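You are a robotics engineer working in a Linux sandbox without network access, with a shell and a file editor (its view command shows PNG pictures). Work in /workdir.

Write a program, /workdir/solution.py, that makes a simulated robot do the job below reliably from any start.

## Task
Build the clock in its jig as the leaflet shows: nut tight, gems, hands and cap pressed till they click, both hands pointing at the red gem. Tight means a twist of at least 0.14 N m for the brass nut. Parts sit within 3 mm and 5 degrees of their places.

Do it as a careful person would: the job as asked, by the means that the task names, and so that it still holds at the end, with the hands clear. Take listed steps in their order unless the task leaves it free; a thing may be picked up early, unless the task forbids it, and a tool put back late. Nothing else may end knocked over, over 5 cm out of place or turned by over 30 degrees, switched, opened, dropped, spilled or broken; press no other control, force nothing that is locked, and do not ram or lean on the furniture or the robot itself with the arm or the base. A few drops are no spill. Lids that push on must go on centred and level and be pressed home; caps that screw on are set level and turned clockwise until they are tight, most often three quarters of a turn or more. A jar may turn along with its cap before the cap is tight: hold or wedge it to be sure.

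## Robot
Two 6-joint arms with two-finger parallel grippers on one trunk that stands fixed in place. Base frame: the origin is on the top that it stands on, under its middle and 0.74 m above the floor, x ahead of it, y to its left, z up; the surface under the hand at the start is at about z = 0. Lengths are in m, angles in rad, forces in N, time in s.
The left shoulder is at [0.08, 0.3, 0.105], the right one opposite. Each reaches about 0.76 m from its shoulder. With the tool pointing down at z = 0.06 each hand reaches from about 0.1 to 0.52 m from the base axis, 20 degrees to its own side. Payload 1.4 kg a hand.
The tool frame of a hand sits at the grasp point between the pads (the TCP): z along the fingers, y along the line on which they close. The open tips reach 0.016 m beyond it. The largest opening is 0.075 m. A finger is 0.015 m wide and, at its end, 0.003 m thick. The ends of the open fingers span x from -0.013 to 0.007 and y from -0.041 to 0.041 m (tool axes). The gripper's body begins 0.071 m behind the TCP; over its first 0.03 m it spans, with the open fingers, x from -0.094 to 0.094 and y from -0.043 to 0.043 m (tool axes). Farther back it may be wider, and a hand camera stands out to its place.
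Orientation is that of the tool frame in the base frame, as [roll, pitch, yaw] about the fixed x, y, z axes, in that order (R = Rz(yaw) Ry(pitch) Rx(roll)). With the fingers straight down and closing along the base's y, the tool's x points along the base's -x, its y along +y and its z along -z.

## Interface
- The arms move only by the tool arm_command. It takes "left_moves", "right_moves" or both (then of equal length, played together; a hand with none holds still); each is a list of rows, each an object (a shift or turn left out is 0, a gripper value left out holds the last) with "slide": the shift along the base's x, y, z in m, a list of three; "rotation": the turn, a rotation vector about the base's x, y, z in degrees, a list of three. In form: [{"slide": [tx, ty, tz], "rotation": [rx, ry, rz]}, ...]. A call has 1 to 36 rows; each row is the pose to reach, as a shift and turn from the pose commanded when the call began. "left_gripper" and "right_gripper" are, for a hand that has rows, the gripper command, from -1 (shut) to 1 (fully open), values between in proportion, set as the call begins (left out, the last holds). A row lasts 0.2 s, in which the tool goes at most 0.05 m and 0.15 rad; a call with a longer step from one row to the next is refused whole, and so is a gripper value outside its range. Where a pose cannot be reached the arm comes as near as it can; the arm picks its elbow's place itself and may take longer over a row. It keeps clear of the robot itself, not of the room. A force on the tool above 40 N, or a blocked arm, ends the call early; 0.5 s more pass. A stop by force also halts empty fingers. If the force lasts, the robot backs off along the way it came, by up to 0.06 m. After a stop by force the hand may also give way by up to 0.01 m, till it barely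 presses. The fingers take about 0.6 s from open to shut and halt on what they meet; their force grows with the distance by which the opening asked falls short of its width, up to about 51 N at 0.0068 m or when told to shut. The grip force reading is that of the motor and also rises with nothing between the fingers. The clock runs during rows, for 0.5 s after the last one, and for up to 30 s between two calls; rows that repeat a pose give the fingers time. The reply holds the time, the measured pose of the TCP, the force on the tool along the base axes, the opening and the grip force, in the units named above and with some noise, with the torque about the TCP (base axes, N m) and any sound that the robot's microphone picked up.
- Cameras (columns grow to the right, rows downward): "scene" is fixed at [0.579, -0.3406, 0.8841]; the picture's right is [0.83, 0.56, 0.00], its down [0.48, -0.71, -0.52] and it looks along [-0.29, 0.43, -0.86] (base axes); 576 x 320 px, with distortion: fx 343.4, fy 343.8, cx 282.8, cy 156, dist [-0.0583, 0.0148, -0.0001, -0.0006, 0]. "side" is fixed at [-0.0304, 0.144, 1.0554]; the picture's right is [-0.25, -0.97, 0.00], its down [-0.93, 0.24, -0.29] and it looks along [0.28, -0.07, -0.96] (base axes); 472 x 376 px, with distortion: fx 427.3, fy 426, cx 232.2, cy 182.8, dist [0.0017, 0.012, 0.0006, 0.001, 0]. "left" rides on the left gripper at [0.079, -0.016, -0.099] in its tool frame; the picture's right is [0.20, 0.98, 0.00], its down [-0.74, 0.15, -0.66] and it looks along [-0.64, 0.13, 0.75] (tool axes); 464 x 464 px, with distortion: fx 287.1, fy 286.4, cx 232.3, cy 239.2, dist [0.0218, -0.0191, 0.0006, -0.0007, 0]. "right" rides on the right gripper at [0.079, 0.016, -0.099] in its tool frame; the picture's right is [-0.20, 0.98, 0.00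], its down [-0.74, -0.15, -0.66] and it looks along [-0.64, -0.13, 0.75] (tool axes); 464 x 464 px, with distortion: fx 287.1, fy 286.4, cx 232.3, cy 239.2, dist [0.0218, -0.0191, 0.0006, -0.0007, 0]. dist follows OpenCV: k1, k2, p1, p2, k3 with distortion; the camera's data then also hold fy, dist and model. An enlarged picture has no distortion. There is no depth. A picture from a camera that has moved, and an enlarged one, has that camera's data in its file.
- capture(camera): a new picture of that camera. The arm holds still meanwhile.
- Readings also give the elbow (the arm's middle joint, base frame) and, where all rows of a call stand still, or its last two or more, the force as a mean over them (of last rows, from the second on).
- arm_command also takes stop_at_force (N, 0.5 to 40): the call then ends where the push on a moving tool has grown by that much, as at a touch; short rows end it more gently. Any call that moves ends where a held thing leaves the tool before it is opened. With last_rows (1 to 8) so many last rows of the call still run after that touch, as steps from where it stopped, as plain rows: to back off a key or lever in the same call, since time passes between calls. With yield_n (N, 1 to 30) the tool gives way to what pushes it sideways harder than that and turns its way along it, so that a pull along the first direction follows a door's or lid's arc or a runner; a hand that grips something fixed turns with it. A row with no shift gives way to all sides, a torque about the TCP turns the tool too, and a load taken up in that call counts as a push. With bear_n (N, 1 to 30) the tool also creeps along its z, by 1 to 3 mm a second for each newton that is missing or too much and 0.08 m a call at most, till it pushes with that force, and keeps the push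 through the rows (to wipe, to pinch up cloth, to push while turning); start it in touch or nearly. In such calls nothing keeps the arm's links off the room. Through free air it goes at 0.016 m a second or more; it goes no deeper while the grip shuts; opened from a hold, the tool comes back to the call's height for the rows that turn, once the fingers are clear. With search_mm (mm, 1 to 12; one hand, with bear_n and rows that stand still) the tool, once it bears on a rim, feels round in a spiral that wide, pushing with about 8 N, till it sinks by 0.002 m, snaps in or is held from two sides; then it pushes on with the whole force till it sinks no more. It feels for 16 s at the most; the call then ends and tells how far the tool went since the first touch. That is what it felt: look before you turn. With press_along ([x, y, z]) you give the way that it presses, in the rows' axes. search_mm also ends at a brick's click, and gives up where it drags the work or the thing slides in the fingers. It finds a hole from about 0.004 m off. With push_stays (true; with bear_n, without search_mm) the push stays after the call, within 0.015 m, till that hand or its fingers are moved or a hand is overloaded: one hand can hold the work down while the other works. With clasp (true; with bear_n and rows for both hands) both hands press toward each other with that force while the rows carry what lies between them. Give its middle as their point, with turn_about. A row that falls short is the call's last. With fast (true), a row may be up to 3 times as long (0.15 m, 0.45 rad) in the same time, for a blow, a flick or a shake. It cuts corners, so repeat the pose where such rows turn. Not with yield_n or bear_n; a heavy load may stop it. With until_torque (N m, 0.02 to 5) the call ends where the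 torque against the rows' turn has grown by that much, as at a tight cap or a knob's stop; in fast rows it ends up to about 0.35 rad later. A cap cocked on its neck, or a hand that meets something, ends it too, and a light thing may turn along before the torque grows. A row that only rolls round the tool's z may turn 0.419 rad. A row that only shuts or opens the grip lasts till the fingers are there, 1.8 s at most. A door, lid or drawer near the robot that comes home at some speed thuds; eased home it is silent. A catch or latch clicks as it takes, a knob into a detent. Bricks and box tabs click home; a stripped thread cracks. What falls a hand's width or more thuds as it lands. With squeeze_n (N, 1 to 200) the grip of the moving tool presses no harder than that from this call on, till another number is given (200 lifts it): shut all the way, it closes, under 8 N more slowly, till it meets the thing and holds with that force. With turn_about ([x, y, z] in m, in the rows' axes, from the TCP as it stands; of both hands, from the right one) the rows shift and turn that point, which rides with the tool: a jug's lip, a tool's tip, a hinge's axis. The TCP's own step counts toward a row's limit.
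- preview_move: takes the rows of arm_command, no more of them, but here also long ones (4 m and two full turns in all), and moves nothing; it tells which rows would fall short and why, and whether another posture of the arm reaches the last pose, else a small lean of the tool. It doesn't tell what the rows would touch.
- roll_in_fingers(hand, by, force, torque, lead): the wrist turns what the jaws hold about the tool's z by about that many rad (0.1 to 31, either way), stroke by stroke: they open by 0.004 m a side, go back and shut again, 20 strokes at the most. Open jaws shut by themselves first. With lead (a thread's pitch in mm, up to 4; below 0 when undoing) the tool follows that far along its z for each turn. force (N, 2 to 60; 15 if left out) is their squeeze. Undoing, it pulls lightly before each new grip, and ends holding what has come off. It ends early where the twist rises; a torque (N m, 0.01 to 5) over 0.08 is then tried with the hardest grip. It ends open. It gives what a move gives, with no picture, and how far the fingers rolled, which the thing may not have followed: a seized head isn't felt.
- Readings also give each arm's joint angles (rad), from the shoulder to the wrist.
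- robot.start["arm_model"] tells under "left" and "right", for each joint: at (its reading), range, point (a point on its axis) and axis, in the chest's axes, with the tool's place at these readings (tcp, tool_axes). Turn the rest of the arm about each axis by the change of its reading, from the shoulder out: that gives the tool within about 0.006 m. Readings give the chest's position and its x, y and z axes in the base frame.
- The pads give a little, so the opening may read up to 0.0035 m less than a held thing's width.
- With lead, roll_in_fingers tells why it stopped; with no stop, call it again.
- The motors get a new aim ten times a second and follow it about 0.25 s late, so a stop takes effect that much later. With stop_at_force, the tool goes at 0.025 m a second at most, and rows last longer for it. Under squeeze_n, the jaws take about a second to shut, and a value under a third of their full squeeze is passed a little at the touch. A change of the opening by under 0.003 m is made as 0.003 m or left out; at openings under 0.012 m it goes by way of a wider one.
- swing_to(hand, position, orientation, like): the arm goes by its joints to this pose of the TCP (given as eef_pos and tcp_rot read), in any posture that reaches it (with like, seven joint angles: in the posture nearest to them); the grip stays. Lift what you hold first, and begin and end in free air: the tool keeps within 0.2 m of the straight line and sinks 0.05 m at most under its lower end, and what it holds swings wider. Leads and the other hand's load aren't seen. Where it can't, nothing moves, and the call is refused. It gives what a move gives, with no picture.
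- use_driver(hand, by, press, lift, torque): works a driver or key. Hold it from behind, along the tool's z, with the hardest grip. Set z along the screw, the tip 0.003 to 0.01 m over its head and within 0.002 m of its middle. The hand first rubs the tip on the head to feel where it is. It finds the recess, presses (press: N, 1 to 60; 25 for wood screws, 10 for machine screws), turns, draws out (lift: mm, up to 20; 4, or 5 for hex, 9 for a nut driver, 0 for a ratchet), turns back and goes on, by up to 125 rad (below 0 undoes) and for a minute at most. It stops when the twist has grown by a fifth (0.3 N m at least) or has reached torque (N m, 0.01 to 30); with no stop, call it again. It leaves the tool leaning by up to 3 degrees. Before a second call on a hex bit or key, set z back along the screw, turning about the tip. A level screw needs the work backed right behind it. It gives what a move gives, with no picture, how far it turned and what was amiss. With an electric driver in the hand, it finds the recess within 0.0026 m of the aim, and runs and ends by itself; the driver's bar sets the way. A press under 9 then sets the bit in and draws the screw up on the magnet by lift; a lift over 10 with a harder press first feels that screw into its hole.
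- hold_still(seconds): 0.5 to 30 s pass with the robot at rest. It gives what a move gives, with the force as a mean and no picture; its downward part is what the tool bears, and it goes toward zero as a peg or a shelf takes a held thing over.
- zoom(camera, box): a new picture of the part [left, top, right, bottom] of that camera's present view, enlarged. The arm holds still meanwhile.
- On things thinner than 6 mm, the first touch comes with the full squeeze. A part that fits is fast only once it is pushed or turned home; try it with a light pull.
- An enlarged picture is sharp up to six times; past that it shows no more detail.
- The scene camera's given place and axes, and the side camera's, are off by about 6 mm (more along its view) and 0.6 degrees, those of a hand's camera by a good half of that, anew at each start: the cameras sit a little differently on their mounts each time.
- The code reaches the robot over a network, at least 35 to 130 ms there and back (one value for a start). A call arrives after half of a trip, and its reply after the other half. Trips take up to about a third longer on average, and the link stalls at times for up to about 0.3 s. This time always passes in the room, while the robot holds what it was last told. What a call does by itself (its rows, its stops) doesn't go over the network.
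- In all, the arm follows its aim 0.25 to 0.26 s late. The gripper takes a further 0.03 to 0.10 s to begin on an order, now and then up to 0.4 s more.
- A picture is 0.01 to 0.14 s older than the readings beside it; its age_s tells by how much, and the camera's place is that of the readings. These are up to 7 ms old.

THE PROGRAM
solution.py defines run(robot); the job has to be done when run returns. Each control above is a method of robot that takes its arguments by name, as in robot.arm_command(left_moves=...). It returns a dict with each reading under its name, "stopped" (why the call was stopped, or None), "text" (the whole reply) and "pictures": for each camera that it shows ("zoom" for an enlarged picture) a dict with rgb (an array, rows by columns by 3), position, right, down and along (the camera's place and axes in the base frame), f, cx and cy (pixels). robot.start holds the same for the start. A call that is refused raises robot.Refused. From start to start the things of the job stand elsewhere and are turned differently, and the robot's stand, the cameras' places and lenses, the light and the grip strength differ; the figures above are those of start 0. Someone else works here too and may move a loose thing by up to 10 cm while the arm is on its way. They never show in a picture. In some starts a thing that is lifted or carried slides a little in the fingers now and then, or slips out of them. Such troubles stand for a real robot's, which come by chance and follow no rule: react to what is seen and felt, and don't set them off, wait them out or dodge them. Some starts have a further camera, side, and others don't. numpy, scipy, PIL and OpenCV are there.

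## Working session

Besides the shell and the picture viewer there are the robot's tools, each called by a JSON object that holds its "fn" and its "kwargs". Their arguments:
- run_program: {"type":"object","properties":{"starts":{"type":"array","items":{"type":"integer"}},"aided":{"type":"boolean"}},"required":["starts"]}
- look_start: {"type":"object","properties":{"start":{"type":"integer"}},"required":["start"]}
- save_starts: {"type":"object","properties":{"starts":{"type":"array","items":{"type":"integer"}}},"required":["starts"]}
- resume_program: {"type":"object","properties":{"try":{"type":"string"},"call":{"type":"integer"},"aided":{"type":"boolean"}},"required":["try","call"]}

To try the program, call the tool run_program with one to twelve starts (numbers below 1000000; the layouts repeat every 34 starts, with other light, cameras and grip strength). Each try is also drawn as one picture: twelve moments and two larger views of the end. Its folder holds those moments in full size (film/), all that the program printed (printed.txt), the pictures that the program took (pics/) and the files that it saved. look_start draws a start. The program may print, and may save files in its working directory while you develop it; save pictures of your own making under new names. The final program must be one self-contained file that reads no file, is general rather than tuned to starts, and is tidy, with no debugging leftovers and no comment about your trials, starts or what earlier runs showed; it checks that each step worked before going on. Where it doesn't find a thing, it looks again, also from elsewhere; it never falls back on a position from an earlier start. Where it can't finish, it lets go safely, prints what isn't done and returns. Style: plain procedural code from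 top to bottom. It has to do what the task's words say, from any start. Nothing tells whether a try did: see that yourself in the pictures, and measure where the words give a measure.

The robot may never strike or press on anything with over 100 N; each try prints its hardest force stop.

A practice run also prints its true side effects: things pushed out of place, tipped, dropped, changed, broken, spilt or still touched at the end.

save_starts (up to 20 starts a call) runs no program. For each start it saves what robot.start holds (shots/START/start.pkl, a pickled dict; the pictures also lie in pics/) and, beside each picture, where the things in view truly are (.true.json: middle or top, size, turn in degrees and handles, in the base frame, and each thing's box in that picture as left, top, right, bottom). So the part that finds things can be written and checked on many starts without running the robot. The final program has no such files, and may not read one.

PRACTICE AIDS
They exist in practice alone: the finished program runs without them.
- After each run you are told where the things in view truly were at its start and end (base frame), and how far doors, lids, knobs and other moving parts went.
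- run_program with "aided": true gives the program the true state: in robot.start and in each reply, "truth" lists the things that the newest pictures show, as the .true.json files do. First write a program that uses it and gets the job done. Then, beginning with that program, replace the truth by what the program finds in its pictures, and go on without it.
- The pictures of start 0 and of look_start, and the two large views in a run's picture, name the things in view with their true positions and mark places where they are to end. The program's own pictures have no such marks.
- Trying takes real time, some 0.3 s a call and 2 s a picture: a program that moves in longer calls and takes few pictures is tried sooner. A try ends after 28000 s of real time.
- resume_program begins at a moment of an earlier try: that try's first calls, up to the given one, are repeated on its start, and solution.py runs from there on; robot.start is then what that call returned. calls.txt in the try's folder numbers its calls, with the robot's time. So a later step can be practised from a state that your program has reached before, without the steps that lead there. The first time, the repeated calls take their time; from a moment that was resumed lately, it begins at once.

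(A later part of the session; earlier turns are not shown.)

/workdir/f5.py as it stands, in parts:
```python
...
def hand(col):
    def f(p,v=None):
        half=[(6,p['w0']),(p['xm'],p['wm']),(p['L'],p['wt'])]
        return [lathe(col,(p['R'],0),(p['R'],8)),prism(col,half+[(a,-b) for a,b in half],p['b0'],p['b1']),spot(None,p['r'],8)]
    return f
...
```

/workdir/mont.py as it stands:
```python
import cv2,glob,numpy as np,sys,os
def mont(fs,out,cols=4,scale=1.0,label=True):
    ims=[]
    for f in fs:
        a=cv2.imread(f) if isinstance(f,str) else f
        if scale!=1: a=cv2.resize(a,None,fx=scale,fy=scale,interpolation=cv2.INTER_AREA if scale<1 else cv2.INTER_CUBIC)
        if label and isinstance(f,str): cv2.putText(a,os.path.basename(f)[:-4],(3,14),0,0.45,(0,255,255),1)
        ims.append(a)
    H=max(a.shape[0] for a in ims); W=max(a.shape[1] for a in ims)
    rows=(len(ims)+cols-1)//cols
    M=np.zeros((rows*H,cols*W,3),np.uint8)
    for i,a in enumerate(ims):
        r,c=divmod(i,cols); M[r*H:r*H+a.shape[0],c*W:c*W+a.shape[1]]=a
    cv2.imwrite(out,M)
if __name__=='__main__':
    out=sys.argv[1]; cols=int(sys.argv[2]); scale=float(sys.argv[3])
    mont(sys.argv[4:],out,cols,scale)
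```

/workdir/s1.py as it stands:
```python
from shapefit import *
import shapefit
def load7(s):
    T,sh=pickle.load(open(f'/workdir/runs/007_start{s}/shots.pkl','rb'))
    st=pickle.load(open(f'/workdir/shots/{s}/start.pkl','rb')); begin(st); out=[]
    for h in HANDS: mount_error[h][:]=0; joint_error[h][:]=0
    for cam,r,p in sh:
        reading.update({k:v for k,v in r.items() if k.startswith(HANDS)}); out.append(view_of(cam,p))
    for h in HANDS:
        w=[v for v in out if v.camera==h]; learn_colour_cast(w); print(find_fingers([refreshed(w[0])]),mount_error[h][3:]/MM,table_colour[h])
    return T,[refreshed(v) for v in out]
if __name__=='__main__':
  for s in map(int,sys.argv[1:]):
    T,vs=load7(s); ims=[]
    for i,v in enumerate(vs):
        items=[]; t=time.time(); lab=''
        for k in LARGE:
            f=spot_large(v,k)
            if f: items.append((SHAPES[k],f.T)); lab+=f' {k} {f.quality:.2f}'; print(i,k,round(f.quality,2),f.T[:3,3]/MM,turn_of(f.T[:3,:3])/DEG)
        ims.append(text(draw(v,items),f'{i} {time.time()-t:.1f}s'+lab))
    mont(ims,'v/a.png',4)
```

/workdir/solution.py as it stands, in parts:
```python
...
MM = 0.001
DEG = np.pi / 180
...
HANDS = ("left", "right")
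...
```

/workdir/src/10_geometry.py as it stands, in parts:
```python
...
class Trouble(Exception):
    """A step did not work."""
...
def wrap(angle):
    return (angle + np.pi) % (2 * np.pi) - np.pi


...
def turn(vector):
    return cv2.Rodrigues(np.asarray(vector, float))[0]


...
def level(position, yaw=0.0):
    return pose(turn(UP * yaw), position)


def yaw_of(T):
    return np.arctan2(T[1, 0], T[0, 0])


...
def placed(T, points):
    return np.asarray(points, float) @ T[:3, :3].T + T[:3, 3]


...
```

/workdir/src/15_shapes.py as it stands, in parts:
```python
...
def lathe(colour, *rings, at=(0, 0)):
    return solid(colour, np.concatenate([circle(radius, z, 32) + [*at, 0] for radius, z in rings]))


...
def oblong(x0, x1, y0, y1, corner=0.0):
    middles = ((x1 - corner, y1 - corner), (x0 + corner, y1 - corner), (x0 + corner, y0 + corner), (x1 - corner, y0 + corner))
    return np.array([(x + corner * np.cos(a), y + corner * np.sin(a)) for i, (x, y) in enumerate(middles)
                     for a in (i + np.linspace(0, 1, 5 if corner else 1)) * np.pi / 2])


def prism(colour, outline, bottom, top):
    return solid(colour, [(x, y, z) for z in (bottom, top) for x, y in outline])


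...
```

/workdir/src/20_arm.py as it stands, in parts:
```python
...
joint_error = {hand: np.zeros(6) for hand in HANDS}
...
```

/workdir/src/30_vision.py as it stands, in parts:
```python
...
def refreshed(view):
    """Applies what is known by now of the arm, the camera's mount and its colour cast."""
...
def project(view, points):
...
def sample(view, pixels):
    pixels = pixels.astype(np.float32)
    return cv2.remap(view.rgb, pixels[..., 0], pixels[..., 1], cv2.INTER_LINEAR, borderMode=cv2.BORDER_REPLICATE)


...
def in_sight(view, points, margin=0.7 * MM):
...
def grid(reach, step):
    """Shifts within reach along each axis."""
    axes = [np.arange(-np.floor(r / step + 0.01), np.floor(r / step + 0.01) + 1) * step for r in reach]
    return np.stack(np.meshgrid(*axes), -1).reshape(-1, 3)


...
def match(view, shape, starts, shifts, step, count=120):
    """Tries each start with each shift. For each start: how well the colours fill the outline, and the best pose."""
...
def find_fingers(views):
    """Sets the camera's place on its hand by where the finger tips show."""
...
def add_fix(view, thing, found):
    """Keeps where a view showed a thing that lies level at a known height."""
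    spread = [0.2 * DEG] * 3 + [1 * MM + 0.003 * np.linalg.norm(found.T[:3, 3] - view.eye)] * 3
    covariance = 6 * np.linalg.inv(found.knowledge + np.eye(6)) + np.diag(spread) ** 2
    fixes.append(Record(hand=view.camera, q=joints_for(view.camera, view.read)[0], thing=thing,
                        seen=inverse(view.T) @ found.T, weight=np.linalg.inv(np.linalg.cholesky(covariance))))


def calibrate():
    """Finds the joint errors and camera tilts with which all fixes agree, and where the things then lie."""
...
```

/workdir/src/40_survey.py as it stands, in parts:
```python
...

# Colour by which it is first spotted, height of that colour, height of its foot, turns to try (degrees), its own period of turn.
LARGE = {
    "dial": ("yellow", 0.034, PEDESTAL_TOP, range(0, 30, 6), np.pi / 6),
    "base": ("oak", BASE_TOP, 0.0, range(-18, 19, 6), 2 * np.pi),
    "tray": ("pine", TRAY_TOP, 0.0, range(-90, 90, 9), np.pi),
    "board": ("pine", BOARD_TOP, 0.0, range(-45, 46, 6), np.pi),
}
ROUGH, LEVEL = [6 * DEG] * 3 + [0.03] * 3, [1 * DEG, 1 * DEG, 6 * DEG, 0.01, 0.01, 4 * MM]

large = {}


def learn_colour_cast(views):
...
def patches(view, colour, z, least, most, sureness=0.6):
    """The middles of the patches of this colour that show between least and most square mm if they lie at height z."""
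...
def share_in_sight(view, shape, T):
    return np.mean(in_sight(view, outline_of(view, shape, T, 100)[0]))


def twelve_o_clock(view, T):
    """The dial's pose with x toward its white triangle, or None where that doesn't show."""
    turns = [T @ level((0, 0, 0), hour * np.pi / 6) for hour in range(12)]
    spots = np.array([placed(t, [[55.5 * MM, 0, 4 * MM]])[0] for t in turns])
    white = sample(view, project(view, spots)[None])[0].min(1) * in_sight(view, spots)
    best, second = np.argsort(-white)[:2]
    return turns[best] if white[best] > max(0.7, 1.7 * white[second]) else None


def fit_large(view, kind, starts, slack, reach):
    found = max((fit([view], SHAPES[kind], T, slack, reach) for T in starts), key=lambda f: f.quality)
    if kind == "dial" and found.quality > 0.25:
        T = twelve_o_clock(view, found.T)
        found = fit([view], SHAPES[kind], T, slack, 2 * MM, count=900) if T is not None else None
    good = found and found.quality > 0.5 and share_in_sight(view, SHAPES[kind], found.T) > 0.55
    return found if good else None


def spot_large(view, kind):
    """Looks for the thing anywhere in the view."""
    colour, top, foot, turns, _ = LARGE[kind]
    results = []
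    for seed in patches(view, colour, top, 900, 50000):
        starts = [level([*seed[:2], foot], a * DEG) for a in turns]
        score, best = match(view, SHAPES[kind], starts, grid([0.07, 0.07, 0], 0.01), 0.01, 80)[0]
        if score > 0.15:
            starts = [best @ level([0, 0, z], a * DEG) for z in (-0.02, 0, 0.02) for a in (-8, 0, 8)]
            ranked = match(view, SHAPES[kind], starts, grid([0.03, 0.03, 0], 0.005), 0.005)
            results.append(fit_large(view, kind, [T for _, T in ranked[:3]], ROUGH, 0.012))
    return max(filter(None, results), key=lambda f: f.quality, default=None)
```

View /workdir/v/a.png

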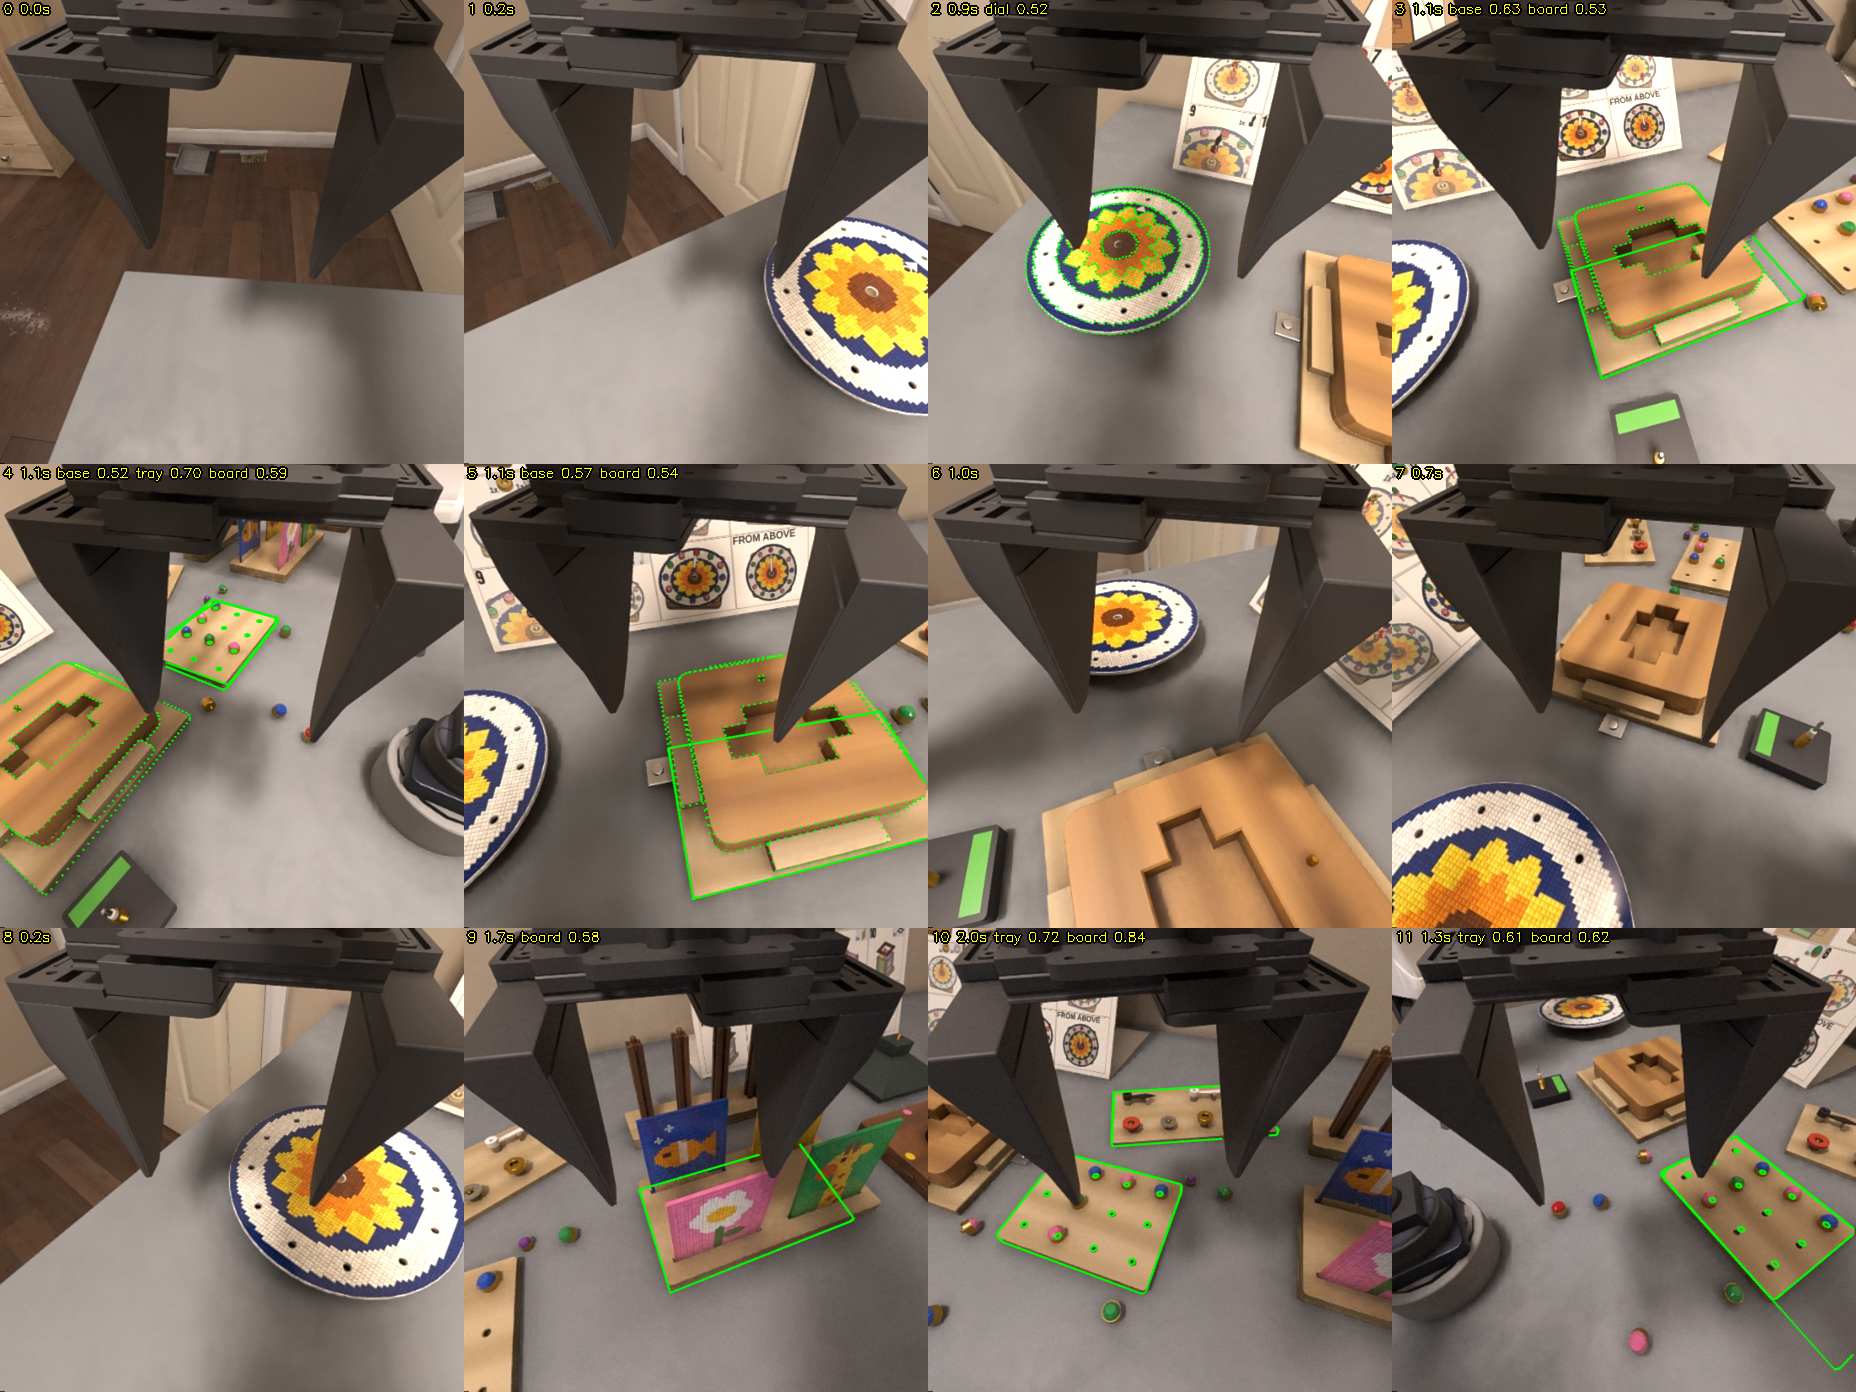

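```bash
cd /workdir && cat > src/35_table.py <<'E'


# ---------------------------------------------------------------- what lies on the table, as a map of heights

MAP_CORNER, MAP_CELLS = np.array([-0.2, -0.9]), (1100, 1800)
POSTS = [(-30, 75), (-30, 25), (-30, -25), (-30, -75), (30, 80), (30, -20)]
ROBOT_FEET = [lathe(None, (52, 0), (52, 30)), lathe(None, (35, 0), (35, 400)),
              *[piece for y in (300, -300) for piece in (prism(None, oblong(20, 100, y - 102, y + 102), 0, 5), lathe(None, (48, 0), (48, 200), at=(60, y)))]]
# What stands with a thing without being part of its shape. The leaflet leans behind the jig, the lantern kit stands to its right.
AROUND = {
    "base": [prism(None, oblong(-14, 14, -116, 116), 0, 8),
             *[prism(None, oblong(185 + 0.3 * z, 400, -190, 290), 0, z + 20) for z in range(0, 300, 20)],
             prism(None, oblong(-80, 400, -900, -425), 0, 18), prism(None, oblong(-70, 400, -900, -440), 0, 135), prism(None, oblong(110, 400, -900, -440), 0, 175)],
    "board": [lathe(None, (6, 8), (6, 23), at=at) for at in POSTS],
}

things = []


def all_of(kind):
    return [thing for thing in things if thing.kind == kind]


def the(kind):
    if not all_of(kind):
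        raise Trouble(f"the {kind} was not found")
    return all_of(kind)[0]


def note(kind, T):
    things.append(Record(kind=kind, T=T, fixed=False, misses=0))
    return things[-1]


def forget(thing):
    things[:] = [other for other in things if other is not thing]


def cells(points):
    return np.clip(np.round((np.asarray(points)[..., :2] - MAP_CORNER) / MM), 0, np.array(MAP_CELLS) - 1).astype(np.int32)


def height_map(among, widen=0.0):
    """The greatest height over each square mm, with every outline widened."""
    bodies = [piece.points for piece in ROBOT_FEET] + [
        placed(thing.T, piece.points) for thing in among for piece in SHAPES[thing.kind] + AROUND.get(thing.kind, []) if piece.planes is not None]
    heights = np.zeros(MAP_CELLS, np.float32)
    for points in sorted(bodies, key=lambda points: points[:, 2].max()):
        outline = cv2.convexHull(cells(points)[:, ::-1].copy())
        cv2.fillConvexPoly(heights, outline, points[:, 2].max())
        if widen:
            cv2.polylines(heights, [outline], True, points[:, 2].max(), int(2 * widen / MM))
    return heights


def height_at(heights, points):
    at = cells(points)
    return heights[at[..., 0], at[..., 1]]
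E
python3 - <<'E'
s=open('/workdir/src/40_survey.py').read()
s=s.replace("\nlarge = {}\n","")
a=s.index('def fit_large')
s=s[:a]+'''def fit_large(view, kind, starts, slack, reach):
    found = max((fit([view], SHAPES[kind], T, slack, reach) for T in starts), key=lambda f: f.quality)
    return found if found.quality > (0.4 if kind == "dial" else 0.5) and share_in_sight(view, SHAPES[kind], found.T) > 0.55 else None


def spot_large(view, kind, slack):
    """Looks for the thing anywhere in the view."""
    colour, top, foot, turns = LARGE[kind]
    results = []
    for seed in patches(view, colour, top, 900, 50000):
        starts = [level([*seed[:2], foot], a * DEG) for a in turns]
        score, best = match(view, SHAPES[kind], starts, grid([0.07, 0.07, 0], 0.01), 0.01, 80)[0]
        if score > 0.15:
            starts = [best @ level([0, 0, z * slack[5]], a * DEG) for z in (-0.7, 0, 0.7) for a in (-8, 0, 8)]
            ranked = match(view, SHAPES[kind], starts, grid([0.03, 0.03, 0], 0.005), 0.005)
            results.append(fit_large(view, kind, [T for _, T in ranked[:3]], slack, 0.012))
    found = max(filter(None, results), key=lambda f: f.quality, default=None)
    if found and kind == "dial":
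        T = twelve_o_clock(view, found.T)
        found = None if T is None else fit_large(view, kind, [T], slack, 2 * MM)
    return found


def flat_at(T, z):
    return level([*T[:2, 3], z], yaw_of(T))


def take_bearings(views):
    """Finds the dial, the base and the tray, and calibrates the arms on them."""
    for kind in ("dial", "base", "tray"):
        if not all_of(kind):
            sightings = sorted(((view, found) for view in views if (found := spot_large(view, kind, ROUGH))), key=lambda s: -s[1].quality)
            for view, found in sightings:
                thing = all_of(kind)[0] if all_of(kind) else note(kind, flat_at(found.T, LARGE[kind][2]))
                if np.linalg.norm((found.T - thing.T)[:2, 3]) < 0.06 and abs(wrap(yaw_of(found.T) - yaw_of(thing.T))) < 15 * DEG:
                    add_fix(view, thing, found)
    for reach in (8 * MM, 4 * MM):
        if fixes:
            calibrate()
        fixes.clear()
        for view in map(refreshed, views):
            for thing in all_of("dial") + all_of("base") + all_of("tray"):
                found = fit_large(view, thing.kind, [thing.T], [2 * DEG] * 3 + [0.01] * 3, reach)
                if found:
                    add_fix(view, thing, found)
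    if fixes:
        calibrate()
    for view in views:
        refreshed(view)
'''
s=s.replace(", np.pi / 6),","),").replace(", 2 * np.pi),","),").replace(", np.pi),","),").replace(", turns to try (degrees), its own period of turn.",", turns to try in degrees.").replace("55.5 * MM","56 * MM")
open('/workdir/src/40_survey.py','w').write(s)
E
cat > s2.py <<'E'
from s1 import *
import vis
def ortho(v,c,hx,hy,res,z=0):
    X,Y=np.meshgrid(c[0]+np.arange(hx,-hx,-res),c[1]+np.arange(hy,-hy,-res),indexing='ij'); P=np.stack([X,Y,0*X+z],-1)
    ok=in_sight(v,P.reshape(-1,3)).reshape(X.shape)&((P-v.eye)@v.T[:3,2]>.05)
    return (np.clip(sample(v,project(v,P))*140,0,255)*ok[...,None])[:,:,::-1].astype(np.uint8)
if __name__=='__main__':
  ims=[]
  for s in map(int,sys.argv[1:]):
    T,vs=load7(s); things.clear(); fixes.clear(); t=time.time()
    for h,i in (('left',4),('right',11)): print(find_fingers([refreshed(vs[i])]),mount_error[h][3:]/MM)
    use=[refreshed(vs[i]) for i in (1,2,3,4,9,10,11)]
    take_bearings(use); r=calibrate()
    print(s,round(time.time()-t),[(f.hand[0],f.thing.kind,round(float(np.linalg.norm(e)),1)) for f,e in zip(fixes,r)])
    for h in HANDS: print(joint_error[h]/DEG,mount_error[h][:3]/DEG)
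    for th in things: print(th.kind,th.T[:3,3]/MM,round(yaw_of(th.T)/DEG,1))
    print([(x['centre'],x['yaw']+90) for x in T if x['name']=='clock dial'])
    for v in use:
        f=spot_large(v,'board',LEVEL)
        if f: print('board',round(f.quality,2),f.T[:3,3]/MM,round(yaw_of(f.T)/DEG,1))
    b=the('base').T[:3,3]
    for i,c in ((9,b+[.05,-.45,0]),(3,b+[.15,0,0])):
        im=ortho(refreshed(vs[i]),c,.2,.23,.001)
        for k in range(0,460,50): cv2.line(im,(k+30,0),(k+30,400),(0,255,0),1); cv2.line(im,(0,k),(460,k),(0,255,0),1)
        ims.append(im)
  mont(ims,'v/a.png',4)
E
sed -i 's/; print(find_fingers(\[refreshed(w\[0\])\]),mount_error\[h\]\[3:\]\/MM,table_colour\[h\])//' s1.py; python3 s2.py 0 6 19 27
```

```text
True [-2.26  2.2   3.63]
True [ 5.02 -1.18 -1.82]
0 7 [('l', 'dial', 1.8), ('l', 'dial', 1.2), ('l', 'base', 2.3), ('l', 'base', 3.6), ('l', 'tray', 1.7), ('r', 'tray', 0.6)]
[ 0.57 -1.07  1.79  2.21 -1.39 -0.85] [ 0.03 -0.    0.01]
[-1.91 -1.21  0.43  3.59  0.23  2.68] [-0.04  0.   -0.02]
dial [309.07 426.8   30.  ] 13.2
base [319.33 128.77   0.  ] 0.1
tray [ 278.33 -116.52    0.  ] 0.8
[([0.325, 0.429, 0.032], 14.0)]
board 0.59 [286.64 118.06 -19.61] 0.7
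board 0.72 [ 264.48 -124.8    19.84] 1.3
board 0.58 [ 305.24 -421.28    4.6 ] 0.8
board 0.77 [ 447.96 -121.72   -3.22] 1.5
board 0.61 [ 289.43 -140.88    8.82] 0.7
True [ 1.81 -1.08 -5.18]
True [ 1.18  1.56 -2.53]
6 7 [('l', 'dial', 1.4), ('l', 'dial', 1.0), ('l', 'base', 1.6), ('l', 'base', 2.5), ('l', 'tray', 1.8), ('l', 'tray', 10.3), ('r', 'tray', 0.4)]
[-0.36 -0.26  0.37  0.61 -0.69 -1.43] [ 0.02 -0.    0.02]
[-1.45 -0.22  0.38  4.07 -2.95 -0.43] [0.02 0.02 0.01]
dial [363.21 628.07  30.  ] -10.1
base [332.05 325.84   0.  ] -0.7
tray [291.97  94.84   0.  ] -3.5
[([0.365, 0.631, 0.032], -10.0)]
board 0.52 [302.09 332.94 -32.47] -0.3
board 0.86 [441.61  81.05   8.74] -1.2
board 0.72 [285.74 128.66   8.14] -3.7
board 0.53 [ 308.58 -246.87  -12.56] 0.6
board 0.81 [279.02 108.29  20.55] -4.0
True [0.39 1.57 3.81]
False [0. 0. 0.]
19 7 [('l', 'base', 1.5), ('l', 'base', 2.0), ('l', 'tray', 1.1), ('r', 'tray', 2.7), ('r', 'tray', 1.5)]
[ 0.25 -1.49  3.46  0.72 -1.76  3.83] [-0.   -0.03 -0.03]
[ 0.63  0.38  0.47  1.18 -1.05  1.64] [ 0.01  0.01 -0.02]
base [321.07  27.43   0.  ] 0.0
tray [ 280.83 -210.51    0.  ] 0.3
[([0.399, 0.236, 0.032], -4.0)]
board 0.52 [265.55 592.63  -3.79] 0.8
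board 0.6 [292.81  13.57 -11.31] 1.5
board 0.93 [ 442.55 -227.96   -0.89] 0.4
board 0.64 [ 438.35 -221.9    11.49] -1.0
board 0.55 [292.21  48.32  -1.49] -0.8
True [-0.73  0.13  2.88]
True [ 1.47 -0.87  0.44]
27 8 [('l', 'dial', 2.4), ('l', 'dial', 1.7), ('l', 'base', 1.6), ('l', 'base', 1.9), ('l', 'tray', 2.7), ('r', 'tray', 1.0), ('r', 'tray', 0.9)]
[-0.39 -0.75  1.22  0.68  1.79 -1.  ] [-0.02 -0.02  0.01]
[ 0.35 -0.11 -0.48  1.57  0.49  1.37] [-0.02  0.02 -0.02]
dial [343.56 418.9   30.  ] -1.1
base [328.66 133.51   0.  ] 0.5
tray [ 285.8  -101.87    0.  ] 0.8
[([0.352, 0.416, 0.032], -1.0)]
board 0.57 [288.55 147.91   1.7 ] 0.6
board 0.58 [ 321.28 -413.69    2.34] 0.8
board 0.84 [ 468.28 -150.89   10.15] 24.9
board 0.62 [ 284.26 -128.04    8.58] 0.6
```

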